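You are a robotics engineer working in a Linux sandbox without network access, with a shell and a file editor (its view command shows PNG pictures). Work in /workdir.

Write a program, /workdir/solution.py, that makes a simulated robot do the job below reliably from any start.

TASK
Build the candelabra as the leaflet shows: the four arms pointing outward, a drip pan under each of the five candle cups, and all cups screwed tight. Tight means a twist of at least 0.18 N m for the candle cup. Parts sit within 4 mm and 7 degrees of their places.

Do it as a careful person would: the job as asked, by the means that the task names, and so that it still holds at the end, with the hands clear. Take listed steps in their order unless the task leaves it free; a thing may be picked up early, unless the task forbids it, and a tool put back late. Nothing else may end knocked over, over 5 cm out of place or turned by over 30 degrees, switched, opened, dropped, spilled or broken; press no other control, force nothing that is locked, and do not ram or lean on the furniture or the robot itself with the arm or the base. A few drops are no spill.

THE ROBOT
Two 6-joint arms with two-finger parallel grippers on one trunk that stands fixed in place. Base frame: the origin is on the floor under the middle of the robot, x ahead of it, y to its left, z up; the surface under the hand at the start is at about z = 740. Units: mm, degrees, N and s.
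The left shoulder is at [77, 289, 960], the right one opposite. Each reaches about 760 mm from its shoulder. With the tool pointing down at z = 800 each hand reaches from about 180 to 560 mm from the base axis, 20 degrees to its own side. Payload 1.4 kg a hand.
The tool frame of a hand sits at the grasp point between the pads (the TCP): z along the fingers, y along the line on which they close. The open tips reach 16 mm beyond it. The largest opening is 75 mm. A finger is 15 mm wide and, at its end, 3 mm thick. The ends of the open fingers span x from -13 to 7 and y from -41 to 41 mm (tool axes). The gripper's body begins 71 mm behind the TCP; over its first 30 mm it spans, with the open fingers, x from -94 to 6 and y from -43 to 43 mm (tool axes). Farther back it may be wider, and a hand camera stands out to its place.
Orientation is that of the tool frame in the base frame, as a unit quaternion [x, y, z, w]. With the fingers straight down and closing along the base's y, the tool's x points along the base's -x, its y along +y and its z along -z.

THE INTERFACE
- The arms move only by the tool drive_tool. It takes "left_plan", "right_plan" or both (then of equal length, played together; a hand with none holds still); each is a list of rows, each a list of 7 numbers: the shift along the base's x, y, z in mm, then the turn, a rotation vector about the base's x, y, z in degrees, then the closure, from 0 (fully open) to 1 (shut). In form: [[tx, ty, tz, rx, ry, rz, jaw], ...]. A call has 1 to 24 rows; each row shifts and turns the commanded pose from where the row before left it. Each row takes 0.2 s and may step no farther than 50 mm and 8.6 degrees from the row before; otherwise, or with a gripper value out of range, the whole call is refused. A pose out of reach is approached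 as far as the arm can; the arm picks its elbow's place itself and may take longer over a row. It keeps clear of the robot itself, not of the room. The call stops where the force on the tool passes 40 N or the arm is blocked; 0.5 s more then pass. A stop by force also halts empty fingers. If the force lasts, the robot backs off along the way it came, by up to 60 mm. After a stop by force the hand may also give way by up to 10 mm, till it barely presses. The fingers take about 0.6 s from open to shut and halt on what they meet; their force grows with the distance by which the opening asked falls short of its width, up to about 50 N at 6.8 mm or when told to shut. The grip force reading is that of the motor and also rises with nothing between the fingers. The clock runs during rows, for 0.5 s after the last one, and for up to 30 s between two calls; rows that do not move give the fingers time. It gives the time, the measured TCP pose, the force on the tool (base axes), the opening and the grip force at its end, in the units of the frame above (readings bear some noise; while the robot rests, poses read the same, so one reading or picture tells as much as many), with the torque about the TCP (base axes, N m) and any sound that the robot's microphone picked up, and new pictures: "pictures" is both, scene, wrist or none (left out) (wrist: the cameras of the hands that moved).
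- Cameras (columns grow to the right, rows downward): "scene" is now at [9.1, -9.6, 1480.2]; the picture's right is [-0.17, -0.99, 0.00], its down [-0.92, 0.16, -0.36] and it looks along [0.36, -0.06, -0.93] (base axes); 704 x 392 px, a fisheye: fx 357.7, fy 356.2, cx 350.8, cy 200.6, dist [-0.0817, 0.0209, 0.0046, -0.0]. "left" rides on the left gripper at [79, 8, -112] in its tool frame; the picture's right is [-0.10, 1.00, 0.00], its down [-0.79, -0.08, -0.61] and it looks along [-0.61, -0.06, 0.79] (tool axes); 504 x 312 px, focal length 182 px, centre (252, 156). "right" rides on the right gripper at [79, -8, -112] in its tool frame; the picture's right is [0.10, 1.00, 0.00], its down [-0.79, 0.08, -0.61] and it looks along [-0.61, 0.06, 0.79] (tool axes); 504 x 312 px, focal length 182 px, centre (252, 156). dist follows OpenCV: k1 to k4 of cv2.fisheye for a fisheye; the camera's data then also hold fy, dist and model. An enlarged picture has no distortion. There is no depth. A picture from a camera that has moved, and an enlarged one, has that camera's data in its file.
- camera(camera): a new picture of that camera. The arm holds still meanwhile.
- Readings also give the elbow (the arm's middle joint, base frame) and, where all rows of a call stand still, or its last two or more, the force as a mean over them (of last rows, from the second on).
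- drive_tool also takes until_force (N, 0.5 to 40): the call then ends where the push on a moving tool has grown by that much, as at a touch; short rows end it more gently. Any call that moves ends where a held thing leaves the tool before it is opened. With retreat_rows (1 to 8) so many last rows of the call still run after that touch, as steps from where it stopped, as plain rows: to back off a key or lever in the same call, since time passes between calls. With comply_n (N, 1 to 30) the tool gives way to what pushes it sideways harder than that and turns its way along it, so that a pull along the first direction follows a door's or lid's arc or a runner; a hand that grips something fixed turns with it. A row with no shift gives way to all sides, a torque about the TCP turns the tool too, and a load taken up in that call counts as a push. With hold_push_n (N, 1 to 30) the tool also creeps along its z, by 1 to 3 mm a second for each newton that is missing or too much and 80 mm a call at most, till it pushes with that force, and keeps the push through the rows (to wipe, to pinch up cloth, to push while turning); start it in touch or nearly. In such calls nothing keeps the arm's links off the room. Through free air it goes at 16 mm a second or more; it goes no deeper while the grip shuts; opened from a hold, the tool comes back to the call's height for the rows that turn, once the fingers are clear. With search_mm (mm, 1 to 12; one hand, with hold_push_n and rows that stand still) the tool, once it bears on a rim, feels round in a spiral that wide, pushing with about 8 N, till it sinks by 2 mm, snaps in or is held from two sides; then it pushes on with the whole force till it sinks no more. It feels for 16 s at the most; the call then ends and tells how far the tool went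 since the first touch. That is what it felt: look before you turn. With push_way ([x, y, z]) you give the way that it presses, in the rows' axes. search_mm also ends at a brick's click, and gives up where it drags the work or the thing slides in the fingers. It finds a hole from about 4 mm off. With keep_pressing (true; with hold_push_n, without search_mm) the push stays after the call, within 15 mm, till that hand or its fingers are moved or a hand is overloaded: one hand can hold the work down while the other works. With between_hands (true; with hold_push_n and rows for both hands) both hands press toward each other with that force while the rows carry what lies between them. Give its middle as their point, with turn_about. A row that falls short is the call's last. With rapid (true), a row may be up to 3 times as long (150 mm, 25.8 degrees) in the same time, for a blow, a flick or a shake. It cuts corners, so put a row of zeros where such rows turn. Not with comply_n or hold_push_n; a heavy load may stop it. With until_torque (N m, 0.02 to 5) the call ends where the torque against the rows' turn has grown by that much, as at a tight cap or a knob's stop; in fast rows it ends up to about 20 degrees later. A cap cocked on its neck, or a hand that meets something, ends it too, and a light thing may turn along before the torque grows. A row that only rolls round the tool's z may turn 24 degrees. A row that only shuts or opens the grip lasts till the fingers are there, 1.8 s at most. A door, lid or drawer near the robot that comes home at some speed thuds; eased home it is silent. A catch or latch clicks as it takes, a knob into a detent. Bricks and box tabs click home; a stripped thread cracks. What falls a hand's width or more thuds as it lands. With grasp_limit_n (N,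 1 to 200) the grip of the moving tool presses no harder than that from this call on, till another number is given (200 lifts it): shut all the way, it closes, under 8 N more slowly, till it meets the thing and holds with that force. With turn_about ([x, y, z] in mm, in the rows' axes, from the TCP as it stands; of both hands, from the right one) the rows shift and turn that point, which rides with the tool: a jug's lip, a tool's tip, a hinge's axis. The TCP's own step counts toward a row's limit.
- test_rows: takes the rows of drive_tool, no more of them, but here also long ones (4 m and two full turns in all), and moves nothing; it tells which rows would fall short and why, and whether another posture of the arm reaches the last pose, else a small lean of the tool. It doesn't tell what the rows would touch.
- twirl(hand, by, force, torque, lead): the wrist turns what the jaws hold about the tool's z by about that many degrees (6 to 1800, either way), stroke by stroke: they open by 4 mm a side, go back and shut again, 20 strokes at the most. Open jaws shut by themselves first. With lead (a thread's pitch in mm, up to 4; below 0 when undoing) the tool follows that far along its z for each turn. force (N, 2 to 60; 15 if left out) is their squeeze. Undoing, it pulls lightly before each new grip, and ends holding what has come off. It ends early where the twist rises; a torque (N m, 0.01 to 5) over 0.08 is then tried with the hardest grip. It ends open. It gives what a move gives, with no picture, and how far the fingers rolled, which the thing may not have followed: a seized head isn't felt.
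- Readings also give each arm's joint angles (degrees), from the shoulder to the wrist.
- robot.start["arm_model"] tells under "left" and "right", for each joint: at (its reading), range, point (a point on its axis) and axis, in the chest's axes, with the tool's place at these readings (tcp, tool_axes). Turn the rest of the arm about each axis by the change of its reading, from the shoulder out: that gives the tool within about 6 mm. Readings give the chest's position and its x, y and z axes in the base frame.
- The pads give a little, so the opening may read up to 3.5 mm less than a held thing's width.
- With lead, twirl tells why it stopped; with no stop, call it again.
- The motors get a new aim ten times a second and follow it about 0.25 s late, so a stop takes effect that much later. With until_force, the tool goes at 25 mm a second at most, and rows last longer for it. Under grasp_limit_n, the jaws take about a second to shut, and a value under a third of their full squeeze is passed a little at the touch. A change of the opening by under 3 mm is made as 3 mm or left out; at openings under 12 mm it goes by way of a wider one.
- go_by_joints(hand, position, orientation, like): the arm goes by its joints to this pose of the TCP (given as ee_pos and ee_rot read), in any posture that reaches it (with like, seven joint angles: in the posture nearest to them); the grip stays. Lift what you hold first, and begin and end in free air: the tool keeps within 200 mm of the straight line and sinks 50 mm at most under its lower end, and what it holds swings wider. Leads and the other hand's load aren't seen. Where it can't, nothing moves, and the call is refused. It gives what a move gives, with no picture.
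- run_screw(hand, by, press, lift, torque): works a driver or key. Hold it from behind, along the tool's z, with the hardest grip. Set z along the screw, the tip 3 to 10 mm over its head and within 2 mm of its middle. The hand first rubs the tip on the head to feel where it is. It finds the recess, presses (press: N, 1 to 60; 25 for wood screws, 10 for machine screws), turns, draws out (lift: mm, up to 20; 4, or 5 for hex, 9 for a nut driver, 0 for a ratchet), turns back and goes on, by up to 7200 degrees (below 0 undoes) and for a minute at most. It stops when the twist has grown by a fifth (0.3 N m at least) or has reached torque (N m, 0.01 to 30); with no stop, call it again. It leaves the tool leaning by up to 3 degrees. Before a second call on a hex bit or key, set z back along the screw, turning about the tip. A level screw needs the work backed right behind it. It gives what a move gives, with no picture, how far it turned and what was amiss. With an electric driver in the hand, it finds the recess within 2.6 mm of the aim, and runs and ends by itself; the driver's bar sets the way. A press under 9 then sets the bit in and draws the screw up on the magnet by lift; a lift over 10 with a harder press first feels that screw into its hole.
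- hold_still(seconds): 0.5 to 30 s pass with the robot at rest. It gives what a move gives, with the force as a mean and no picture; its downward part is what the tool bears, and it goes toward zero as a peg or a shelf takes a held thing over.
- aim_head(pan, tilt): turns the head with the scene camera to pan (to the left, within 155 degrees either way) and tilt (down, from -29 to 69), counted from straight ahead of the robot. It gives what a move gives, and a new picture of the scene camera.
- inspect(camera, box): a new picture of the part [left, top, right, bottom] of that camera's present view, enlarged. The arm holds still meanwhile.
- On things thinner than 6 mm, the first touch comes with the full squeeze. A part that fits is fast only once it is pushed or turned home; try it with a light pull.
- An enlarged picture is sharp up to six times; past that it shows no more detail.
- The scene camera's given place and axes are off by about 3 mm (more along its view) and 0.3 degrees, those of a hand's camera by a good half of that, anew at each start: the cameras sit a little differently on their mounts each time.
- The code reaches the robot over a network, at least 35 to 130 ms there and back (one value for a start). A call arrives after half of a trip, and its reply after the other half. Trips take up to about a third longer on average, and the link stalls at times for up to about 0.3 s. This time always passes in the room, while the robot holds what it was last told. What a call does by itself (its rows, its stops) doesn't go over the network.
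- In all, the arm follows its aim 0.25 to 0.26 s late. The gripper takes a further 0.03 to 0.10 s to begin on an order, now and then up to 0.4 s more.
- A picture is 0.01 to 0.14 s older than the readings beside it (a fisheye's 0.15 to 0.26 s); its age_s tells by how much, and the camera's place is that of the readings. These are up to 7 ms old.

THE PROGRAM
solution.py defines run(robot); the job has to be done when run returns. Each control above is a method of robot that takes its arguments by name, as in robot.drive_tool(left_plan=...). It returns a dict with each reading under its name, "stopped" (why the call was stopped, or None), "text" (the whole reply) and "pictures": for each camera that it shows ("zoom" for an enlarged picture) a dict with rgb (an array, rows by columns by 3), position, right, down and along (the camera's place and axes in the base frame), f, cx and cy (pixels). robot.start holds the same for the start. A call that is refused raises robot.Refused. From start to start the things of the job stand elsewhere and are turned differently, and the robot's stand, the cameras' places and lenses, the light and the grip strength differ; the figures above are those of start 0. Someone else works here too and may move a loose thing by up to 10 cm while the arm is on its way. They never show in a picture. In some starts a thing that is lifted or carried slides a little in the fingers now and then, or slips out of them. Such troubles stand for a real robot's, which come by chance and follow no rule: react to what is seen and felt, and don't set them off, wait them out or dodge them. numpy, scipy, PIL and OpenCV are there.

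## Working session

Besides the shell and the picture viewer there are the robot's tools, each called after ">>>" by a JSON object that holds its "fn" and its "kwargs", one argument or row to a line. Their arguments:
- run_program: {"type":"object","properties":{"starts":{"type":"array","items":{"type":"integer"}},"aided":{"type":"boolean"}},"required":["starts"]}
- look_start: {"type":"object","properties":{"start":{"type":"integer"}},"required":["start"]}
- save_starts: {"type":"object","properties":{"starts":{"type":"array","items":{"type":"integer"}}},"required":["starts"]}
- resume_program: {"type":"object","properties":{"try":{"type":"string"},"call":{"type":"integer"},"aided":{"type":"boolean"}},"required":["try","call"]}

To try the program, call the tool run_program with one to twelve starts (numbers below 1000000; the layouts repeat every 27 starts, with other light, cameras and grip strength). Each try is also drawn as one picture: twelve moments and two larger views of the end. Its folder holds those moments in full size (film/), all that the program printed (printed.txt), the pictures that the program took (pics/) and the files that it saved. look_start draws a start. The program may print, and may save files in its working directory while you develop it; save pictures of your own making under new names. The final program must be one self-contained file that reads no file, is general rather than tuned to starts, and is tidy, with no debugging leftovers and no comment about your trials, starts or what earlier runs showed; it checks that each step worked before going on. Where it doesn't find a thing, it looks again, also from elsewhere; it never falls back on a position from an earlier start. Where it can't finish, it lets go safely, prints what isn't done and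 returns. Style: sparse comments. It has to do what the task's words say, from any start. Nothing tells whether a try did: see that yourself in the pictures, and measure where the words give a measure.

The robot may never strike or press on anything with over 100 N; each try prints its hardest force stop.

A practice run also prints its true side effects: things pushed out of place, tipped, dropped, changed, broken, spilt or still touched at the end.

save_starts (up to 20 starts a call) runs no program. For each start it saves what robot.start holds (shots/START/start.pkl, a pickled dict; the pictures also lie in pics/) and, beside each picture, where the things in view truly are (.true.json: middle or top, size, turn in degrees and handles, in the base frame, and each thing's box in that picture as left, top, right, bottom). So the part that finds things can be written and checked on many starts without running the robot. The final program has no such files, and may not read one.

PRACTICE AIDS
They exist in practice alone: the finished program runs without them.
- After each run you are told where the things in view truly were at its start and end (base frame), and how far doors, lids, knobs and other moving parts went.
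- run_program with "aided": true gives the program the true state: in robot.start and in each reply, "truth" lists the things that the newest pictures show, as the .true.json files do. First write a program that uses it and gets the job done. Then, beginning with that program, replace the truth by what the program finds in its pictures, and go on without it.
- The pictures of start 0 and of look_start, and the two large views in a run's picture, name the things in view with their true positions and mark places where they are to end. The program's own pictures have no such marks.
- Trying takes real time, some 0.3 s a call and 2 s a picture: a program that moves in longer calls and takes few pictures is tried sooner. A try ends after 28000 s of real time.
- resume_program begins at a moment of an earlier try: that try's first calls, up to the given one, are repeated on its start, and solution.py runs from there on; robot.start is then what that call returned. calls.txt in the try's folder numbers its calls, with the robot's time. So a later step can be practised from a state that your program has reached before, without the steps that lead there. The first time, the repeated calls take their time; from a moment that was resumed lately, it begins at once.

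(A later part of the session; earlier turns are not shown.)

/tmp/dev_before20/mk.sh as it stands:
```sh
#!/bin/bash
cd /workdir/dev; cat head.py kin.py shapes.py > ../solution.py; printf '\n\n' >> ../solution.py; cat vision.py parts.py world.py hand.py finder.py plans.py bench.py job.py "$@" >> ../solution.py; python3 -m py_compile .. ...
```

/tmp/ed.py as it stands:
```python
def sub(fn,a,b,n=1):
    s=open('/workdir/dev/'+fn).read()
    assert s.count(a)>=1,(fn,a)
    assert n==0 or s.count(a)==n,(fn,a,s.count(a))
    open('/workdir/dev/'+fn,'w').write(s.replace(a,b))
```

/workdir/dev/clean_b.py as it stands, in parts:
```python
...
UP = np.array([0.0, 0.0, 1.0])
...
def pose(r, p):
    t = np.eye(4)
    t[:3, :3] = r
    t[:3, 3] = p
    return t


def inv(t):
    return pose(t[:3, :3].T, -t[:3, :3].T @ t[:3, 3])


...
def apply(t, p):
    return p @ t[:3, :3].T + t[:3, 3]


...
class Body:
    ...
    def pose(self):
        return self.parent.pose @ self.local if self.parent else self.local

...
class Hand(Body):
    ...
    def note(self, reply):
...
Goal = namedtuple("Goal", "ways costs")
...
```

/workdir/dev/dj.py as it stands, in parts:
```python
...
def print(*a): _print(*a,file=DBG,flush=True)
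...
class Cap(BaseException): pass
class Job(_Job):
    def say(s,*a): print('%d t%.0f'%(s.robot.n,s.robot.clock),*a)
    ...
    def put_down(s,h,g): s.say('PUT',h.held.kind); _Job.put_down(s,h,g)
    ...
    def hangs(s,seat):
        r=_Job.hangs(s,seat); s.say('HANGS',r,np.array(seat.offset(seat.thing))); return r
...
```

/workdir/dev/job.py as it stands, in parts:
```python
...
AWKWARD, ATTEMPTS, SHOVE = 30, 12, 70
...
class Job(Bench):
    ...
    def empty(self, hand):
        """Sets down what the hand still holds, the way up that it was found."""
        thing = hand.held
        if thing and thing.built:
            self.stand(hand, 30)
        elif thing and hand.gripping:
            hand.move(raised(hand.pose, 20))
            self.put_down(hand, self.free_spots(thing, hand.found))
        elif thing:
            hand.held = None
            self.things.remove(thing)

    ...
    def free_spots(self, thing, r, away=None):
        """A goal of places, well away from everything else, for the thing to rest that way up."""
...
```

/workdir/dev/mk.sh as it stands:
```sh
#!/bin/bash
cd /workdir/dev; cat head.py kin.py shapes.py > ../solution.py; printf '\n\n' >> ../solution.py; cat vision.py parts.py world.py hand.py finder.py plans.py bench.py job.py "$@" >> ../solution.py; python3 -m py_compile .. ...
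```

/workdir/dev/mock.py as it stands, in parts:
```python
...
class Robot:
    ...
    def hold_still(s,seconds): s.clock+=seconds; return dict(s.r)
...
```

```bash
cd /workdir/dev; cat rec.py; cat dj.py | head -150; cat inj.py | head -80; cat lg.py
```

```text
import pickle, time, json, builtins
TM=[]; T0=time.time(); REPLAY=None
def seq(fn):
    with open(fn,'rb') as f:
        while True:
            try: yield pickle.load(f)
            except EOFError: return
def strip(r):
    r=dict(r); r['pictures']={k:{a:(b if a!='rgb' else cv2.imencode('.png',b[...,::-1])[1]) for a,b in p.items()} for k,p in (r.get('pictures') or {}).items()}; return r
def unstrip(r):
    r=dict(r); r['pictures']={k:{a:(b if a!='rgb' else cv2.imdecode(b,1)[...,::-1].copy()) for a,b in p.items()} for k,p in r['pictures'].items()}; return r
class Rec:
    def __init__(s,robot):
        s.r=robot; s.Refused=robot.Refused; s.n=0; s.clock=0; s.f=open('log.seq','wb'); s.left=0; s.start=robot.start
        if REPLAY: s.old=seq('/workdir/runs/%s/log.seq'%REPLAY[0]); s.left=REPLAY[1]; s.start=unstrip(next(s.old)[2])
        pickle.dump(('start',{},strip(s.start)),s.f)
    def __getattr__(s,name):
        def g(**kw):
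            t0=time.time(); c0=s.clock
            if s.n<s.left:
                e=next(s.old); r=unstrip(e[2]); assert e[0]==name,(s.n,name,e[0])
            else: r=getattr(s.r,name)(**kw); TM.append((name,time.time()-t0,r.get('clock',c0)-c0))
            s.n+=1; s.clock=r.get('clock',s.clock); s.last=r; pickle.dump((name,kw,strip(r)),s.f); s.f.flush()
            if r.get('stopped'): print('   STOP',s.n,name,r['stopped'][:150])
            if 'heard' in r: print('   HEARD',s.n,r['heard'])
            return r
        return g
def dump():
    print('real %.0f cpu %.0f'%(time.time()-T0,time.process_time()),{n:(sum(a==n for a,_,_ in TM),round(sum(b for a,b,_ in TM if a==n)),round(sum(c for a,_,c in TM if a==n))) for n in {a for a,_,_ in TM}})
np.set_printoptions(suppress=True,precision=2,linewidth=170)
def draw(view,group,others=(),im=None,k=1.0,col=(0,0,255)):
    if im is None: im=cv2.resize(view.rgb[...,::-1],None,fx=k,fy=k,interpolation=cv2.INTER_CUBIC)
    p,d,l=view.edges(group,others)
    for a,b in zip(view.project(p-d*l[:,None]*.25),view.project(p+d*l[:,None]*.25)):
        cv2.line(im,tuple(int(v) for v in ((a+.5)*k-.5)*16),tuple(int(v) for v in ((b+.5)*k-.5)*16),col,1,cv2.LINE_AA,4)
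    return im
import traceback
DBG=open('dbg.txt','w'); _print=builtins.print
def print(*a): _print(*a,file=DBG,flush=True)
_Job=Job
class Cap(BaseException): pass
class Job(_Job):
    def say(s,*a): print('%d t%.0f'%(s.robot.n,s.robot.clock),*a)
    def match(s,view,body,group,others=(),prior=None,least=.5):
        f=_Job.match(s,view,body,group,others,prior,least)
        print('     m',s.robot.n,view.camera.name,getattr(body,'kind','fingers')+'+'*(len(group)>1),'q%.2f n%.0f'%(f.quality,f.support),f.x[:3],np.degrees(f.x[3:]),'' if f.good else 'BAD')
        if s.robot.n>s.robot.left:
            view.im=draw(view,[(a,f.move@b) for a,b in group] if not f.good else [(a,body.pose@inv(group[0][1])@b) for a,b in group] if len(group)==1 else [(a,f.move@b) for a,b in group],others,getattr(view,'im',None),col=(0,0,255) if f.good else (255,0,255)) if not f.good or len(group)>1 else (setattr(view,'at',view.camera.pose) or draw(view,[(body.shape,body.pose)],others,getattr(view,'im',None)))
            cv2.imwrite('v%04d.jpg'%s.robot.n,view.im,[1,85])
        return f
    def persist(s,step,*a):
        def f(*a):
            if len(s.notes)>11 or s.robot.n>2100 or time.time()-T0>6500: raise Cap()
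            try: return step(*a)
            except (Failed,s.robot.Refused) as e: s.say('TROUBLE',str(e)[:200],[f.name for f in traceback.extract_tb(e.__traceback__)][1:]); s.notes.append('%d %s'%(s.robot.n,str(e)[:40])); raise
        return _Job.persist(s,f,*a)
    notes=[]
    def recover(s):
        try: _Job.recover(s)
        except Failed as e: s.say('TROUBLE in recover',e,[f.name for f in traceback.extract_tb(e.__traceback__)][1:]); raise
    def take_stock(s,v):
        _Job.take_stock(s,v); s.say('stock',[(t.kind,*t.centre.round().astype(int).tolist(),round(float(t.pose[2,2]),2)) for t in s.things if not t.parent])
    def begin(s): _Job.begin(s); s.say('site',s.site,[h.error[:6].round(1) for h in s.hands])
    def take(s,t,p):
        s.say('TAKE',t.kind,t.centre.round(),'%.2f'%t.pose[2,2],p.hand.side,'lean %.0f head %.0f cost %.1f open %.0f'%(np.degrees(np.arccos(-p.tool[2,2])),bearing(p.tool[:3,1])-90,p.cost,p.opening))
        try: _Job.take(s,t,p)
        finally: s.say('  width',p.hand.width,p.width,p.hand.force)
    def rematch(s,v,t):
        a=t.pose; _Job.rematch(s,v,t); s.say('  rematch',t.kind,gap_between(a,t.pose))
    def travel(s,h,g,*a):
        print('     travel',h.side,g[:3,3].round()); _Job.travel(s,h,g,*a)
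    def retire(s,h,p):
        if gap_between(h.pose,p)[0]>20: print('     post',h.side,(p[:3,3]-s.site).round())
        _Job.retire(s,h,p)
    def shove(s,t):
        s.say('SHOVE',t.kind,t.centre.round(),'%.2f'%t.pose[2,2]); return _Job.shove(s,t)
    def better_pose(s,v,t,tries):
        b=_Job.better_pose(s,v,t,tries); print('     better',t.kind,gap_between(b[0],t.pose) if b else None); return b
    def pick(s,t,p):
        if s.rack_under(t.cloud): s.say('RACKED',t.kind)
        _Job.pick(s,t,p)
    def unrack(s,h,r,t):
        a=r.pose; k=_Job.unrack(s,h,r,t); s.say('  UNRACK',k,gap_between(a,r.pose)); return k
    def pry(s,h,r):
        s.say('  PRY'); k=_Job.pry(s,h,r); s.say('  pried',k); return k
    def confirm(s,seat): s.say('CONFIRM',seat.kind); _Job.confirm(s,seat)
    def put_down(s,h,g): s.say('PUT',h.held.kind); _Job.put_down(s,h,g)
    def measure(s,h,seat,t,d):
        o=_Job.measure(s,h,seat,t,d); c=s.relative(t,seat.parent,t.pose[:3,3])[1]
        s.say('  measure',np.array(o) if o else None,seat.pose[:3,:3]@(inv(seat.pose)@t.pose)[:3,3],'sd',np.sqrt(np.diag(c)[:3]),'F',h.force,'w',h.width); return o
    def insert(s,h,seat):
        s.say('INSERT',seat.kind,seat.pose[:3,3].round()); h.seat=seat
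        try: return _Job.insert(s,h,seat)
        finally: s.say('  inserted',np.array(seat.offset(h.held)),h.force); h.seat=None
    def stroke(s,c):
        h,T=_Job.stroke(s,c); s.say('SCREW',h.side,'lean %.0f span %.0f'%(np.degrees(np.arccos(-T[0][2,2])),gap_between(T[0],T[1])[1]*(len(T)-1))); return h,T
    def skew(s,h,a):
        k=_Job.skew(s,h,a); T=s.robot.last.get('truth') or []; hub=[t['yaw'] for t in T if 'hub' in t['name']]
        s.say('  SKEW %.1f'%k,['%.1f%s'%(bearing(t.pose[:3,0]),'*'*(t is a)) for t in s.work() if t.kind=='arm'],'true',hub,[t['yaw'] for t in T if 'scrolled' in t['name']]); return k
    def drive(s,h,rows,height,brace):
        r=_Job.drive(s,h,rows,height,brace); s.say('  drive',r,'h %.1f'%height); return r
    def tighten(s,*a):
        r=_Job.tighten(s,*a); s.say('  twist %.2f'%r); return r
    def hangs(s,seat):
        r=_Job.hangs(s,seat); s.say('HANGS',r,np.array(seat.offset(seat.thing))); return r
    def build(s):
        try: _Job.build(s)
        except Failed: raise
        except Exception: print(traceback.format_exc()); _print('CRASH'); raise
_play=Hand.play
def play(s,rows,**k):
    if len(rows)==17 and not k and getattr(s,'seat',None): print('     CIRCLE')
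    r=_play(s,rows,**k); seat=getattr(s,'seat',None)
    print('     p',s.robot.n,s.side[0],len(rows),s.pose[:3,3].round(1),'st',s.strain.round(1),'F',s.force,'T',s.torque[2],'w',s.width,'el %.0f'%s.q[2],*(['off',seat.pose[:3,:3]@(inv(seat.pose)@s.held.pose)[:3,3]] if seat and s.held else []))
    return r
Hand.play=play
_run=run
def run(robot):
    robot=Rec(robot)
    try: _run(robot)
    except Cap: print('CAP'); _print('CAP')
    except Exception: print(traceback.format_exc()); _print('CRASH')
    finally:
        dump(); _print('calls',robot.n,'clock %.0f'%robot.clock,len(Job.notes),'troubles')
_J2=Job
class Job(_J2):
    todo=None
    def pick(s,t,p):
        _J2.pick(s,t,p)
        if s.todo is None:
            s.rng=np.random.default_rng(int(abs(s.robot.start['left_ee_pos'][0])*10)); s.todo=['arm',*s.rng.choice(['stem','neck','hub','bead'],1),*s.rng.choice(['cup','pan'],1)]; s.shoved=False
        if t.kind in s.todo and s.foot.pose[:3,3].round(-1).tolist()==s.site.round(-1).tolist() and s.inside(t.centre)>110 and (t.kind!='arm' or len(s.work())>4):
            s.todo.remove(t.kind); h=p.hand; s.say('INJECT',t.kind,t.centre.round())
            g=raised(h.pose,25); ax=t.pose[:3,0] if t.kind=='arm' else h.pose[:3,1]
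            for a in (35,-35,20,-20,0):
                e=shifted(np.r_[0,0,0,np.radians(a)*ax],t.centre+25*UP)@g
                if h.chain.room(h.joints_for(e))>3 and clearance(e,s.obstacles(t),0,75)>6: break
            h.move(g,e); h.grip(h.width+20); h.held=None; s.things.remove(t); h.move(raised(h.pose,20))
            raise Failed('injected')
    def choose(s,seats):
        for t in s.loose(seats[0].kind):
            if t.pose[2,2]<.9 and s.todo is not None and not s.shoved: s.shoved=True; s.shove(t); break
        return _J2.choose(s,seats)
from pv import *
def load(run):
    fn=f'/tmp/{run}.pkl'
    if not os.path.exists(fn): pickle.dump([(a,b,{k:v for k,v in c.items() if k!='pictures'}) for a,b,c in seq(f'/workdir/runs/{run}/log.seq')],open(fn,'wb'))
    return pickle.load(open(fn,'rb'))
if __name__=='__main__':
    L=load(sys.argv[1])
    for i in range(int(sys.argv[2]),int(sys.argv[3])+1):
        n,kw,r=L[i]
        if n=='drive_tool':
            s='left' if 'left_plan' in kw else 'right'; P=np.array(kw[s+'_plan'])
            print(i,s[0],len(P),P.sum(0)[:6].round(1),r[s+'_ee_pos'],np.array(r[s+'_joint angles'])[JOINTS],r[s+'_ft_force'],r[s+'_gripper_width'],r['stopped'] or '',{k:v for k,v in r.items() if not k.startswith(('left','right','chest','head','clock','text','truth','stopped'))} or '')
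        else: print(i,n,kw)
```

```bash
cd /workdir/dev; python3 - <<'E'
exec(open('/tmp/ed.py').read())
sub('job.py','''        """Sets down what the hand still holds, the way up that it was found."""''','''        """Sets down what the hand still holds, the way up that it was found or, failing that, as it hangs."""''')
sub('job.py','''            self.put_down(hand, self.free_spots(thing, hand.found))
''','''            found, hung = (self.free_spots(thing, r) for r in (hand.found, thing.pose[:3, :3]))
            self.put_down(hand, Goal(np.vstack([found.ways, hung.ways]), np.r_[found.costs, hung.costs + 2 * AWKWARD]))
''')
E
cat > /tmp/cap.py <<'E'
_J3=Job
class Job(_J3):
    def thread(s,kind,h):
        if kind=='neck': raise Cap()
        return _J3.thread(s,kind,h)
    def holds(s,h):
        r=_J3.holds(s,h); s.say('  holds',r,h.held.kind,'tilt %.0f'%np.degrees(np.arccos(min(1,h.held.pose[2,2]))),'pinch',h.pinch.round(1),'now',apply(inv(h.held.local),8*UP).round(1),'w',h.width); return r
E
./mk.sh rec.py dj.py /tmp/cap.py; grep -n '"arm"' -A14 shapes.py | head -60; grep -n "FINGER" -A4 shapes.py | head -30
```

```text
(no output)
```

>>> {"fn": "run_program", "kwargs": {
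  "starts": [124,43],
  "aided": true
}}

```text
start 124: the program ran to its end; ended at 549 s after 462 calls; force stops 0; side effects: none; picture: runs/042_start124/film.png
truly, at the start (base frame, mm): candelabra foot middle [551.0, 33.0, 830.0], turned 157.0 degrees; chased stem middle [436.0, 372.0, 762.0], turned 14.0 degrees; blue bead middle [411.0, 62.0, 749.0], turned 20.0 degrees; arm hub middle [293.0, 376.0, 753.0], turned -10.0 degrees; flanged neck middle [518.0, 356.0, 758.0], turned -105.0 degrees; scrolled arm middle [608.0, 345.0, 766.0], turned 148.0 degrees; drip pan middle [328.0, 53.0, 746.0], turned 38.0 degrees; scrolled arm middle [418.0, 118.0, 766.0], turned -168.0 degrees; drip pan middle [432.0, -11.0, 746.0], turned 18.0 degrees; scrolled arm middle [474.0, 473.0, 766.0], turned -70.0 degrees; drip pan middle [434.0, -102.0, 746.0], turned 54.0 degrees; scrolled arm middle [572.0, 498.0, 766.0], turned 52.0 degrees; drip pan middle [359.0, -349.0, 746.0], turned 54.0 degrees; drip pan middle [533.0, -191.0, 746.0], turned -16.0 degrees; candle cup middle [385.0, -242.0, 756.0], turned -82.0 degrees; candle cup middle [306.0, -99.0, 756.0], turned 8.0 degrees
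truly, at the end (base frame, mm): candelabra foot middle [401.0, 12.0, 830.0], turned 162.0 degrees; chased stem middle [401.0, 12.0, 796.0], turned -53.0 degrees; blue bead middle [401.0, 12.0, 828.0], turned 39.0 degrees; arm hub middle [402.0, 12.0, 850.0], turned -136.0 degrees; flanged neck middle [518.0, 356.0, 758.0], turned -105.0 degrees; scrolled arm middle [368.0, 46.0, 865.0], turned 134.0 degrees; drip pan middle [370.0, 463.0, 746.0], turned 66.0 degrees; scrolled arm middle [367.0, -22.0, 864.0], turned -136.0 degrees; drip pan middle [336.0, -177.0, 746.0], turned -1.0 degrees; scrolled arm middle [435.0, -23.0, 865.0], turned -46.0 degrees; drip pan middle [478.0, -277.0, 746.0], turned 23.0 degrees; scrolled arm middle [436.0, 46.0, 864.0], turned 44.0 degrees; drip pan middle [359.0, -349.0, 746.0], turned 54.0 degrees; drip pan middle [533.0, -191.0, 746.0], turned -16.0 degrees; candle cup middle [385.0, -242.0, 756.0], turned -82.0 degrees; candle cup middle [306.0, -99.0, 756.0], turned 8.0 degrees
CAP
calls 462 clock 549 2 troubles

start 43: the program ran to its end; ended at 505 s after 420 calls; force stops 0; side effects: none; picture: runs/042_start43/film.png
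truly, at the start (base frame, mm): candelabra foot middle [551.0, 33.0, 830.0], turned 157.0 degrees; chased stem middle [436.0, 372.0, 762.0], turned 14.0 degrees; blue bead middle [411.0, 62.0, 749.0], turned 20.0 degrees; arm hub middle [293.0, 376.0, 753.0], turned -10.0 degrees; flanged neck middle [518.0, 356.0, 758.0], turned -105.0 degrees; scrolled arm middle [608.0, 345.0, 766.0], turned 148.0 degrees; drip pan middle [328.0, 53.0, 746.0], turned 38.0 degrees; scrolled arm middle [418.0, 118.0, 766.0], turned -168.0 degrees; drip pan middle [432.0, -11.0, 746.0], turned 18.0 degrees; scrolled arm middle [474.0, 473.0, 766.0], turned -70.0 degrees; drip pan middle [434.0, -102.0, 746.0], turned 54.0 degrees; scrolled arm middle [572.0, 498.0, 766.0], turned 52.0 degrees; drip pan middle [359.0, -349.0, 746.0], turned 54.0 degrees; drip pan middle [533.0, -191.0, 746.0], turned -16.0 degrees; candle cup middle [385.0, -242.0, 756.0], turned -82.0 degrees; candle cup middle [306.0, -99.0, 756.0], turned 8.0 degrees
truly, at the end (base frame, mm): candelabra foot middle [380.0, 11.0, 830.0], turned 163.0 degrees; chased stem middle [380.0, 12.0, 796.0], turned -53.0 degrees; blue bead middle [381.0, 11.0, 828.0], turned 22.0 degrees; arm hub middle [381.0, 11.0, 850.0], turned -135.0 degrees; flanged neck middle [518.0, 356.0, 758.0], turned -105.0 degrees; scrolled arm middle [346.0, 44.0, 865.0], turned 135.0 degrees; drip pan middle [366.0, 461.0, 746.0], turned 108.0 degrees; scrolled arm middle [347.0, -24.0, 864.0], turned -135.0 degrees; drip pan middle [415.0, -454.0, 746.0], turned -43.0 degrees; scrolled arm middle [414.0, 45.0, 864.0], turned 45.0 degrees; drip pan middle [474.0, -274.0, 746.0], turned 23.0 degrees; scrolled arm middle [415.0, -23.0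, 865.0], turned -45.0 degrees; drip pan middle [359.0, -349.0, 746.0], turned 54.0 degrees; drip pan middle [533.0, -191.0, 746.0], turned -16.0 degrees; candle cup middle [385.0, -242.0, 756.0], turned -82.0 degrees; candle cup middle [333.0, -137.0, 756.0], turned 8.0 degrees
CAP
calls 420 clock 504 0 troubles
```

```bash
cd /workdir/runs; grep -E "TAKE|width|holds|TROUBLE|PUT|better|stock|INSERT" 042_start124/dbg.txt | tail -42 | cut -c1-230; echo; grep -E "TAKE|width|holds|TROUBLE|PUT|better|INSERT" 042_start43/dbg.txt | tail -24 | cut -c1-200; grep -n -i "def arm" -A22 ../dev/parts.py; grep -n "FINGER =" -A4 ../dev/*.py | grep -v clean
```

```text
192 t233 TROUBLE the bead slipped ['advance', 'pick', 'pick', 'check_hold']
204 t246 stock [('rack', 398, 256, 748, 1.0), ('hub', 291, 373, 753, 1.0), ('cup', 302, -102, 756, 1.0), ('cup', 431, -187, 756, 1.0), ('cup', 303, -277, 756, 1.0), ('cup', 380, -245, 756, 1.0), ('cup', 495, -386, 756, 1.0), ('arm
204 t246 TAKE bead [312. 139. 749.] 1.00 right lean 35 head 50 cost 2.1 open 51
212 t264   width 33.5 35 [-0.1  0.4  1.6]
214 t266   holds True bead tilt 1 pinch [-1.3 -1.6 13.4] now [-1.6 -1.9 14.1] w 33.5
214 t266 INSERT bead [397.   9. 819.]
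217 t274   holds True bead tilt 1 pinch [-1.3 -1.6 13.4] now [-1.5 -1.8 14. ] w 33.5
223 t280   holds True bead tilt 0 pinch [-1.3 -1.6 13.4] now [-1.5 -1.8 14. ] w 33.5
242 t295 TAKE hub [291. 373. 753.] 1.00 left lean 20 head 60 cost 2.2 open 62
250 t309   width 45.2 46.3 [0.  0.1 1.1]
252 t311   holds True hub tilt 0 pinch [-0.5 -1.3 14.2] now [-0.6 -1.7 14. ] w 45.2
252 t311 INSERT hub [397.   9. 837.]
255 t318   holds True hub tilt 1 pinch [-0.5 -1.3 14.2] now [-0.6 -1.6 13.9] w 45.2
260 t319   holds True hub tilt 1 pinch [-0.5 -1.3 14.2] now [-0.6 -1.6 13.9] w 45.2
282 t337 TAKE arm [414. 115. 766.] 1.00 right lean 30 head 12 cost 3.6 open 23
291 t363   width 6.2 7.2 [-0.8  1.7  2. ]
293 t365   holds True arm tilt 1 pinch [27.1  0.  16.4] now [26.1  0.  17.5] w 6.2
293 t365 INSERT arm [387.  -1. 839.]
296 t373   holds True arm tilt 1 pinch [27.1  0.  16.4] now [25.9  0.  17.5] w 6.2
303 t378   holds True arm tilt 0 pinch [27.1  0.  16.4] now [25.9  0.  17.4] w 6.2
325 t393 TAKE arm [471. 469. 766.] 1.00 left lean 15 head -70 cost 4.1 open 23
335 t413   width 6.2 7.2 [ 0.6  0.7 -0.7]
     better arm None
337 t415   holds True arm tilt 0 pinch [24.5  0.  16. ] now [24.7  0.  15.4] w 6.2
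337 t415 INSERT arm [409.  -3. 839.]
341 t427   holds True arm tilt 1 pinch [24.5  0.  16. ] now [25.   0.  14.9] w 6.2
     better arm None
347 t433   holds True arm tilt 1 pinch [24.5  0.  16. ] now [25.2  0.  14.9] w 6.2
368 t448 TAKE arm [605. 340. 766.] 1.00 left lean 30 head -33 cost 7.4 open 23
376 t460   width 6.2 7.2 [2.  1.4 0.2]
378 t462   holds True arm tilt 0 pinch [27.1  0.  16.4] now [28.1 -0.  16. ] w 6.2
378 t462 INSERT arm [389.  18. 839.]
381 t469   holds True arm tilt 1 pinch [27.1  0.  16.4] now [28.2  0.  16. ] w 6.2
     better arm None
387 t472   holds True arm tilt 1 pinch [27.1  0.  16.4] now [28.2  0.  16. ] w 6.2
409 t487 TAKE arm [569. 493. 766.] 1.00 left lean 20 head 51 cost 7.6 open 23
426 t514   width 6.2 7.2 [-0.8  0.  -1.1]
429 t518   holds True arm tilt 0 pinch [30.6 -0.  15.2] now [30.6  0.  14.5] w 6.2
429 t518 INSERT arm [411.  20. 839.]
432 t525   holds True arm tilt 1 pinch [30.6 -0.  15.2] now [30.7  0.  14.4] w 6.2
     better arm None
439 t532   holds True arm tilt 2 pinch [30.6 -0.  15.2] now [31.2  0.  14.4] w 6.2

261 t314 TAKE arm [608. 340. 766.] 1.00 left lean 30 head -33 cost 3.4 open 23
267 t328   width 6.3 7.2 [-1.6 -0.9 -0.4]
269 t330   holds True arm tilt 1 pinch [27.1 -0.  16.4] now [27.3 -0.  16.9] w 6.3
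269 t330 INSERT arm [370.  18. 839.]
272 t338   holds True arm tilt 0 pinch [27.1 -0.  16.4] now [27.3  0.  16.9] w 6.3
278 t342   holds True arm tilt 0 pinch [27.1 -0.  16.4] now [27.3  0.  16.9] w 6.3
298 t356 TAKE arm [573. 493. 766.] 1.00 left lean 20 head 51 cost 4.5 open 23
307 t376   width 6.3 7.2 [-2.  -1.2  1.1]
310 t379   holds True arm tilt 1 pinch [30.6 -0.  15.2] now [31.2  0.  14.2] w 6.3
310 t379 INSERT arm [391.  -2. 839.]
314 t388   holds True arm tilt 1 pinch [30.6 -0.  15.2] now [31.4  0.  14.1] w 6.3
319 t390   holds True arm tilt 1 pinch [30.6 -0.  15.2] now [31.5  0.  14.1] w 6.3
341 t405 TAKE arm [417. 116. 766.] 1.00 right lean 35 head 12 cost 5.4 open 23
350 t431   width 6.3 7.2 [ 0.1 -0.4 -0.6]
352 t433   holds True arm tilt 1 pinch [27.   0.  16.4] now [26.6 -0.  16.6] w 6.3
352 t433 INSERT arm [370.  -2. 839.]
355 t443   holds True arm tilt 1 pinch [27.   0.  16.4] now [26.4 -0.  16.5] w 6.3
361 t447   holds True arm tilt 1 pinch [27.   0.  16.4] now [26.3 -0.  16.6] w 6.3
381 t461 TAKE arm [476. 470. 766.] 1.00 left lean 15 head -70 cost 6.2 open 23
389 t477   width 6.6 7.2 [-0.7 -0.2  1.7]
391 t479   holds True arm tilt 1 pinch [24.5 -0.  16. ] now [24.8  0.  16.8] w 6.6
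391 t479 INSERT arm [391.  18. 839.]
394 t488   holds True arm tilt 1 pinch [24.5 -0.  16. ] now [24.9 -0.  16.7] w 6.6
399 t490   holds True arm tilt 1 pinch [24.5 -0.  16. ] now [24.8 -0.  16.7] w 6.6
--
--
../dev/parts.py:22:FINGER = np.array([(-66, 6.3, -93, 4.2, 26), (-51, 6.3, -82, 4.2, 23), (-39, 6.3, -59.3, 3.5, 18.4), (-24, 6.6, -44.4, 2.4, 11.3),
../dev/parts.py-23-                   (-9, 6.2, -25.7, 0.5, 6.8), (7, 6.2, -12.1, 0, 4.2), (14.4, 6, -4.5, 0, 2.8), (16, 5, -3, 0, 2.5)])
../dev/parts.py-24-
../dev/parts.py-25-
../dev/parts.py-26-def finger(side):
```

```bash
cd /workdir/dev; sed -n '426,432p' ../runs/042_start124/calls.txt; sed -n '410,419p' ../runs/041_start124/calls.txt; cat > /tmp/res.py <<'E'
REPLAY=('042_start124',428)
_J4=Job
class Job(_J4):
    def holds(s,h):
        if s.robot.n==s.robot.left:
            r=s.robot.hold_still(seconds=0.5)
            for k in s.hands: k.note(r)
            s.say('SWITCH',[k.pose[:3,3] for k in s.hands],h.width)
        return _J4.holds(s,h)
E
./mk.sh rec.py dj.py /tmp/cap.py /tmp/res.py
```

```text
426 513.9 s hold_still
427 515.9 s drive_tool
428 517.5 s hold_still
429 517.6 s inspect
430 523.2 s drive_tool
431 524.6 s drive_tool
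432 524.7 s inspect
410 487.7 s drive_tool
411 489.1 s drive_tool
412 489.2 s inspect
413 489.4 s inspect
414 495.5 s drive_tool
415 495.5 s inspect
416 497.2 s drive_tool
417 498.8 s hold_still
418 498.8 s inspect
419 500.3 s drive_tool
```

>>> {"fn": "resume_program", "kwargs": {
  "try": "041_start124",
  "call": 417,
  "aided": true
}}

```text
start 124: the program ran to its end; ended at 622 s after 76 calls; force stops 0; side effects: none; picture: runs/043_start124/film.png
truly, at the start (base frame, mm): candelabra foot middle [551.0, 33.0, 830.0], turned 157.0 degrees; chased stem middle [436.0, 372.0, 762.0], turned 14.0 degrees; blue bead middle [411.0, 62.0, 749.0], turned 20.0 degrees; arm hub middle [293.0, 376.0, 753.0], turned -10.0 degrees; flanged neck middle [518.0, 356.0, 758.0], turned -105.0 degrees; scrolled arm middle [608.0, 345.0, 766.0], turned 148.0 degrees; drip pan middle [328.0, 53.0, 746.0], turned 38.0 degrees; scrolled arm middle [418.0, 118.0, 766.0], turned -168.0 degrees; drip pan middle [432.0, -11.0, 746.0], turned 18.0 degrees; scrolled arm middle [474.0, 473.0, 766.0], turned -70.0 degrees; drip pan middle [434.0, -102.0, 746.0], turned 54.0 degrees; scrolled arm middle [572.0, 498.0, 766.0], turned 52.0 degrees; drip pan middle [359.0, -349.0, 746.0], turned 54.0 degrees; drip pan middle [533.0, -191.0, 746.0], turned -16.0 degrees; candle cup middle [385.0, -242.0, 756.0], turned -82.0 degrees; candle cup middle [306.0, -99.0, 756.0], turned 8.0 degrees
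truly, at the end (base frame, mm): candelabra foot middle [398.0, 6.0, 830.0], turned 158.0 degrees; chased stem middle [397.0, 6.0, 796.0], turned -54.0 degrees; blue bead middle [398.0, 6.0, 828.0], turned -14.0 degrees; arm hub middle [398.0, 6.0, 850.0], turned -132.0 degrees; flanged neck middle [518.0, 356.0, 758.0], turned -105.0 degrees; scrolled arm middle [362.0, 38.0, 865.0], turned 138.0 degrees; drip pan middle [369.0, 461.0, 746.0], turned 109.0 degrees; scrolled arm middle [366.0, -30.0, 864.0], turned -132.0 degrees; drip pan middle [413.0, -455.0, 746.0], turned -43.0 degrees; scrolled arm middle [434.0, -26.0, 865.0], turned -42.0 degrees; drip pan middle [472.0, -277.0, 746.0], turned 34.0 degrees; scrolled arm middle [430.0, 42.0, 864.0], turned 48.0 degrees; drip pan middle [359.0, -349.0, 746.0], turned 54.0 degrees; drip pan middle [533.0, -191.0, 746.0], turned -16.0 degrees; candle cup middle [385.0, -242.0, 756.0], turned -82.0 degrees; candle cup middle [328.0, -140.0, 756.0], turned 7.0 degrees
CAP
calls 504 clock 622 3 troubles
```

```bash
cd /workdir/runs/043_start124; awk '/SWITCH/{f=1} f' dbg.txt | grep -vE "^     p " | cut -c1-260 | head -90; ls | head -50
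```

```text
429 t530 SWITCH [array([563.56, 485.37, 779.53]), array([ 216.92, -248.86, 1036.35])] 23.4
     m 430 left arm q0.43 n51 [ 0.51  0.56 -4.23] [ 1.52 -2.22 -0.98] BAD
     better arm [6.63 9.31]
     m 430 left arm q0.62 n70 [ 0.48  0.5  -1.09] [-0.41  0.36 -0.02] 
430 t530   holds True arm tilt 10 pinch [30.6 -0.  15.2] now [31.1 -0.1 25.6] w 23.4
430 t530 INSERT arm [411.  20. 839.]
     travel left [439.  47. 927.]
   STOP 431 drive_tool stopped in row 11 (left hand): the held thing left the tool; the commanded pose is now the measured one
431 t534   inserted [441.99 -18.01  11.86] [ 0.5 -0.2 -0.6]
431 t534 TROUBLE a move was stopped ['advance', 'mount', 'insert', 'insert', 'travel', 'travel', 'run_along']
     post right [-156. -360.  410.]
     post left [-156.  344.  410.]
     m 442 scene foot+ q0.68 n259 [-0.57 -0.09  1.4 ] [0.06 0.05 0.  ] 
     m 442 scene rack q0.96 n226 [ 0.11  0.09 -0.45] [ 0.24 -0.3   0.02] 
     m 442 scene cup q0.14 n8 [ 0.11 -0.34  0.11] [0.05 0.05 0.1 ] BAD
     m 442 scene cup q0.85 n41 [-0.1  -0.06 -0.08] [ 0.   -0.1  -0.03] 
     m 442 scene cup q0.85 n48 [ 0.03  0.03 -0.1 ] [-0.15 -0.08 -0.47] 
     m 442 scene cup q0.82 n41 [ 0.01  0.07 -0.  ] [-0.12 -0.04  0.15] 
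     m 442 scene cup q0.81 n37 [ 0.04  0.05 -0.1 ] [-0.09 -0.05  0.1 ] 
     m 442 scene foot q0.69 n62 [ 0.12  0.2  -0.74] [-0.04  0.04 -0.  ] 
     m 442 scene neck q0.72 n35 [-0.04  0.01 -0.18] [-0.03  0.08 -0.14] 
     m 442 scene pan q0.70 n47 [-0.15 -0.09 -0.04] [-0.04 -0.07  0.2 ] 
     m 442 scene pan q0.69 n55 [-0.15  0.21  0.3 ] [-0.19 -0.11  0.65] 
     m 442 scene pan q0.27 n19 [-0.09 -0.17  0.06] [0.02 0.05 0.76] BAD
     m 442 scene pan q0.17 n13 [-0.09 -0.15  0.15] [-0.05  0.   -0.  ] BAD
     m 442 scene pan q0.68 n53 [-0.91 -1.36 -0.46] [ 0.25 -0.03  0.06] 
     m 442 scene cup q0.85 n47 [-0.  0.  0.] [0.   0.01 0.28] 
     m 442 scene arm q0.82 n57 [ 0.14  0.11 -0.19] [ 0.08 -0.02  0.03] 
     m 442 scene pan q0.71 n50 [ 0. -0.  0.] [-0.   -0.    0.07] 
     m 442 scene pan q0.69 n52 [-0.    0.01  0.01] [-0.02 -0.01  0.15] 
442 t543 stock [('rack', 398, 257, 748, 1.0), ('cup', 324, -143, 756, 1.0), ('cup', 432, -186, 756, 1.0), ('cup', 303, -277, 756, 1.0), ('cup', 380, -245, 756, 1.0), ('cup', 495, -386, 756, 1.0), ('foot', 394, 3, 831, 1.0), ('neck', 516, 352, 758, 1.0), ('pan'
442 t543 TAKE arm [560. 429. 746.] 0.03 left lean 15 head 40 cost 44.7 open 32
     travel left [538. 445. 821.]
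     post right [ -45. -256.  245.]
     better arm None
445 t559   rematch arm [0. 0.]
     m 445 left arm q0.83 n104 [0.67 0.47 0.16] [0.63 0.3  0.19] 
     m 447 left arm q0.74 n154 [ 0.05  1.44 -0.02] [0.06 0.19 0.29] 
449 t566   width 15.2 16 [ 0.3 -0.4  1.7]
     m 451 left arm q0.72 n138 [-0.08  0.05 -0.66] [-0.02  0.09  0.01] 
451 t568   holds True arm tilt 88 pinch [62.3  3.6 32. ] now [62.3  3.5 31.6] w 15.2
451 t568 PUT arm
     travel left [423. 408. 814.]
     m 453 left arm q0.72 n138 [-0.07  0.02  0.02] [0.02 0.1  0.05] 
453 t572   holds True arm tilt 88 pinch [62.3  3.6 32. ] now [62.3  3.5 31.6] w 15.2
     m 463 left arm q0.78 n133 [-0.07  1.46  0.56] [ 0.29 -0.2   0.26] 
463 t581 TAKE arm [430. 381. 747.] 0.04 left lean 11 head 20 cost 18.7 open 32
     travel left [434. 411. 821.]
     better arm None
465 t584   rematch arm [0. 0.]
     m 465 left arm q0.83 n100 [-2.18  0.2   1.85] [-0.64  0.79  0.12] 
     m 465 left rack q0.91 n48 [-0.89 -1.01  0.34] [0.43 0.33 0.3 ] 
     m 467 left arm q0.75 n144 [0.4  0.2  0.08] [-0.06  0.69 -0.01] 
469 t591   width 15.6 16 [ 0.2 -0.4 -0.1]
     m 471 left arm q0.77 n141 [-0.25 -0.02 -0.22] [-0.29  0.37 -0.05] 
471 t593   holds True arm tilt 88 pinch [62.3  2.2 32.7] now [62.3  2.3 32.9] w 15.6
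471 t593 INSERT arm [403.  14. 840.]
     travel left [445.  79. 928.]
     m 475 left arm q0.77 n140 [ 0.64 -0.48  0.49] [-1.32 -2.07  0.04] 
475 t603   holds True arm tilt 2 pinch [62.3  2.2 32.7] now [62.3  2.5 32.4] w 15.6
     m 476 right foot+ q0.72 n223 [ 0.76 -0.18 -2.08] [ 0.47 -0.01  0.46] 
     m 477 left foot+ q0.60 n198 [ 0.8  -0.93 -2.07] [ 0.25 -0.7  -0.58] 
     m 478 left arm q0.51 n44 [0.35 0.79 0.31] [ 0.75 -1.32 -0.98] BAD
     m 478 left arm q0.72 n87 [ 0.88 -1.48 -0.46] [ 1.08  1.45 -0.14] 
     m 478 left hub q0.74 n66 [ 0.2  -1.01 -0.22] [-0.57  0.55  0.97] 
     m 478 left foot q0.83 n20 [-0.5  -0.57 -0.1 ] [-0.08  0.5  -0.02] 
     m 480 left arm q0.77 n139 [ 0.19 -0.16  0.08] [-0.58 -0.67 -0.4 ] 
480 t605   holds True arm tilt 1 pinch [62.3  2.2 32.7] now [62.3  2.8 32.3] w 15.6
     m 481 left arm q0.80 n82 [ 0.23 -0.26  0.08] [-0.22 -0.24 -0.37] 
     m 481 left arm q0.64 n42 [ 0.18  0.67 -0.44] [-0.4  -1.37 -0.54] 
     m 481 left arm q0.74 n31 [ 0.41 -0.35 -0.2 ] [-0.06 -0.07 -0.16] 
     m 481 left hub q0.78 n32 [ 0.34 -1.09 -0.02] [-0.03 -0.07  0.13] 
     m 481 left foot q0.70 n18 [-0.1 -0.4 -0.1] [-0.    0.37 -0.01] 
     m 482 right arm q0.78 n52 [-0.22 -0.13  0.15] [-0.3  -0.43  0.16] 
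     m 482 right arm q0.78 n75 [-0.18 -0.74 -0.24] [ 0.15 -0.48 -0.1 ] 
     m 482 right arm q0.80 n79 [-0.42 -0.98  0.27] [ 0.01 -0.44 -0.18] 
     m 482 right hub q0.80 n42 [ 0.25  0.68 -0.58] [0.24 0.14 0.21] 
     m 482 right foot q0.89 n23 [-0.27  0.11 -0.01] [0.05 0.16 0.02] 
482 t605   measure [ 0.25 31.12  1.28] [ 0.08 -0.26 31.12] sd [0.31 0.44 0.24] F [0.1 0.5 0.5] w 15.6
     m 490 left arm q0.80 n84 [ 0.09 -0.1  -0.02] [ 0.06 -0.05 -0.31] 
     m 490 left arm q0.61 n35 [ 0.35 -0.45  0.22] [ 0.01 -0.06  1.16] 
     m 490 left arm q0.83 n28 [ 0.14 -0.08 -0.22] [ 0.03  0.02 -0.21] 
     m 490 left hub q0.78 n35 [-0.27 -0.22 -0.18] [ 0.31 -0.14 -0.28] 
     m 490 left foot q0.73 n20 [-0.23 -0.31  0.03] [-0.12  0.4   0.03] 
     m 491 right arm q0.74 n51 [ 0.32 -0.15 -0.06] [-0.27 -0.    0.13] 
     m 491 right arm q0.76 n75 [-0.28 -0.35 -0.05] [ 0.36 -0.26 -0.48] 
     m 491 right arm q0.79 n86 [-0.63 -0.92  0.33] [ 0.03 -0.28 -0.35] 
     m 491 right hub q0.80 n43 [ 0.16  0.72 -0.45] [0.09 0.22 0.06] 
     m 491 right foot q0.91 n26 [-0.24  0.05  0.03] [0.05 0.12 0.03] 
491 t611   measure [ 0.21 16.38  0.46] [ 0.28  0.01 16.37] sd [0.33 0.47 0.25] F [ 0.3 -0.2  0.4] w 15.6
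calls.txt
dbg.txt
film
film.png
log.seq
pics
printed.txt
solution.py
v0430.jpg
v0442.jpg
v0445.jpg
v0447.jpg
v0451.jpg
v0453.jpg
v0463.jpg
v0465.jpg
v0467.jpg
v0471.jpg
v0475.jpg
v0476.jpg
v0477.jpg
v0478.jpg
v0480.jpg
v0481.jpg
v0482.jpg
v0490.jpg
v0491.jpg
v0503.jpg
v0504.jpg
```

```bash
cd /workdir/dev; sed -n '418,427p' ../runs/041_start124/calls.txt; ./mk.sh rec.py dj.py /tmp/cap.py /tmp/res.py; grep -n "as it hangs" ../solution.py
```

```text
418 498.8 s inspect
419 500.3 s drive_tool
420 502.1 s hold_still
421 503.4 s drive_tool
422 505.2 s hold_still
423 507.2 s drive_tool
424 509.1 s hold_still
425 509.2 s inspect
426 510.7 s drive_tool
427 513.0 s hold_still
1706:        """Sets down what the hand still holds, the way up that it was found or, failing that, as it hangs."""
```

>>> {"fn": "resume_program", "kwargs": {
  "try": "041_start124",
  "call": 424,
  "aided": true
}}

```text
start 124: the program ran to its end; ended at 570 s after 33 calls; force stops 0; side effects: none; picture: runs/044_start124/film.png
truly, at the start (base frame, mm): candelabra foot middle [551.0, 33.0, 830.0], turned 157.0 degrees; chased stem middle [436.0, 372.0, 762.0], turned 14.0 degrees; blue bead middle [411.0, 62.0, 749.0], turned 20.0 degrees; arm hub middle [293.0, 376.0, 753.0], turned -10.0 degrees; flanged neck middle [518.0, 356.0, 758.0], turned -105.0 degrees; scrolled arm middle [608.0, 345.0, 766.0], turned 148.0 degrees; drip pan middle [328.0, 53.0, 746.0], turned 38.0 degrees; scrolled arm middle [418.0, 118.0, 766.0], turned -168.0 degrees; drip pan middle [432.0, -11.0, 746.0], turned 18.0 degrees; scrolled arm middle [474.0, 473.0, 766.0], turned -70.0 degrees; drip pan middle [434.0, -102.0, 746.0], turned 54.0 degrees; scrolled arm middle [572.0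, 498.0, 766.0], turned 52.0 degrees; drip pan middle [359.0, -349.0, 746.0], turned 54.0 degrees; drip pan middle [533.0, -191.0, 746.0], turned -16.0 degrees; candle cup middle [385.0, -242.0, 756.0], turned -82.0 degrees; candle cup middle [306.0, -99.0, 756.0], turned 8.0 degrees
truly, at the end (base frame, mm): candelabra foot middle [398.0, 7.0, 830.0], turned 158.0 degrees; chased stem middle [397.0, 6.0, 796.0], turned -54.0 degrees; blue bead middle [398.0, 6.0, 828.0], turned -13.0 degrees; arm hub middle [398.0, 6.0, 850.0], turned -130.0 degrees; flanged neck middle [518.0, 356.0, 758.0], turned -105.0 degrees; scrolled arm middle [361.0, 37.0, 865.0], turned 140.0 degrees; drip pan middle [369.0, 461.0, 746.0], turned 109.0 degrees; scrolled arm middle [367.0, -31.0, 864.0], turned -130.0 degrees; drip pan middle [413.0, -455.0, 746.0], turned -43.0 degrees; scrolled arm middle [435.0, -24.0, 865.0], turned -40.0 degrees; drip pan middle [472.0, -277.0, 746.0], turned 34.0 degrees; scrolled arm middle [429.0, 43.0, 864.0], turned 50.0 degrees; drip pan middle [359.0, -349.0, 746.0], turned 54.0 degrees; drip pan middle [533.0, -191.0, 746.0], turned -16.0 degrees; candle cup middle [385.0, -242.0, 756.0], turned -82.0 degrees; candle cup middle [328.0, -140.0, 756.0], turned 7.0 degrees
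CAP
calls 461 clock 570 2 troubles
```

```bash
cd /workdir/runs/044_start124; awk '/SWITCH/{f=1} f' dbg.txt | cut -c1-200 | head -24; sed -n '420,430p' calls.txt; ls pics | head; cat pics/*466*.json 2>/dev/null
```

```text
429 t540 SWITCH [array([558.34, 480.32, 823.27]), array([ 216.92, -248.87, 1036.34])] 6.2
     m 430 left arm q0.74 n63 [ 0.52  0.44 -1.5 ] [-0.57  0.8  -0.86] 
430 t540   holds True arm tilt 2 pinch [30.6 -0.  15.2] now [31.  -0.  15.5] w 6.2
430 t540 INSERT arm [411.  20. 839.]
     travel left [440.  47. 917.]
     p 432 l 29 [439.5  48.3 918.4] st [4.  0.  0.6] F [-3.1  1.7 -2. ] T 0.01 w 6.2 el 58 off [ 8.81  9.56 55.7 ]
     m 433 left arm q0.72 n63 [ 0.62  0.53 -0.49] [0.51 0.1  0.19] 
433 t548   holds True arm tilt 1 pinch [30.6 -0.  15.2] now [30.6 -0.  15.7] w 6.2
     post right [  89. -244.  245.]
     p 434 r 21 [ 483.7 -237.9  983.1] st [ 0.7  0.3 -0.8] F [-2.7  1.  -1.3] T -0.02 w 74.5 el 76
     m 435 right foot+ q0.73 n238 [-5.67 -5.74 -1.06] [0.66 0.32 6.27] 
     m 436 left foot+ q0.71 n154 [-5.03 -5.28 -0.34] [0.05 0.62 1.32] 
     m 437 left arm q0.72 n41 [-0.46 -0.48  1.1 ] [-0.25  2.36  1.19] 
     m 437 left arm q0.62 n40 [ 0.71  0.35 -1.43] [0.38 2.59 1.2 ] 
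     m 437 left hub q0.77 n52 [-0.22 -0.16 -0.1 ] [-0.12  0.22  0.13] 
     m 437 left foot q0.73 n39 [-0.58 -0.23  0.24] [ 0.3  -0.04  0.03] 
     p 438 l 4 [426.3  39.  894.9] st [ 2.6 -0.6 -0.3] F [0.6 0.1 0.3] T 0.01 w 6.2 el 62 off [ 1.09 -0.12 31.78]
     m 439 left arm q0.71 n53 [-0.74 -0.81  0.31] [ 0.01 -0.09 -0.17] 
439 t554   holds True arm tilt 2 pinch [30.6 -0.  15.2] now [30.7  0.  15.9] w 6.2
     m 440 left arm q0.66 n35 [-0.46 -0.38  0.28] [-0.33 -0.   -0.19] 
     m 440 left arm q0.75 n80 [-0.45 -0.33 -0.13] [-0.11 -0.89  0.21] 
     m 440 left arm q0.71 n74 [-0.2  -0.61  0.7 ] [-0.03 -0.41 -0.84] 
     m 440 left hub q0.75 n40 [-0.02 -0.18 -0.24] [-0.03 -0.16  0.28] 
     m 440 left foot q0.65 n18 [-0.12 -0.03  0.01] [0.38 0.02 0.  ] 
420 502.1 s hold_still
421 503.4 s drive_tool
422 505.2 s hold_still
423 507.2 s drive_tool
424 509.1 s hold_still
425 540.2 s hold_still
426 540.3 s inspect
427 545.9 s drive_tool
428 547.5 s drive_tool
429 547.6 s inspect
430 552.5 s drive_tool
471_zoom.json
471_zoom.png
474_zoom.json
474_zoom.png
476_zoom.json
476_zoom.png
477_zoom.json
477_zoom.png
478_zoom.json
478_zoom.png
```

```bash
cd /workdir/runs; cat 044_start124/pics/471_zoom.json; echo; python3 -c "
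import cv2,numpy as np
a=cv2.imread('041_start124/pics/466_zoom.png'); b=cv2.imread('044_start124/pics/471_zoom.png'); c=cv2.imread('041_start124/film/11_540s.png')
print(c.shape)
cv2.imwrite('/tmp/m.png',cv2.resize(np.hstack([a,b]),None,fx=1.5,fy=1.5))"
```

```text
{"position": [485.9, 405.8, 907.4], "right": [-0.7106, 0.7029, 0.0307], "down": [0.4262, 0.3954, 0.8137], "along": [0.5599, 0.5913, -0.5805], "f": 424.1, "cx": 252.0, "cy": 175.8, "age_s": 0.049}
(400, 640, 3)
```

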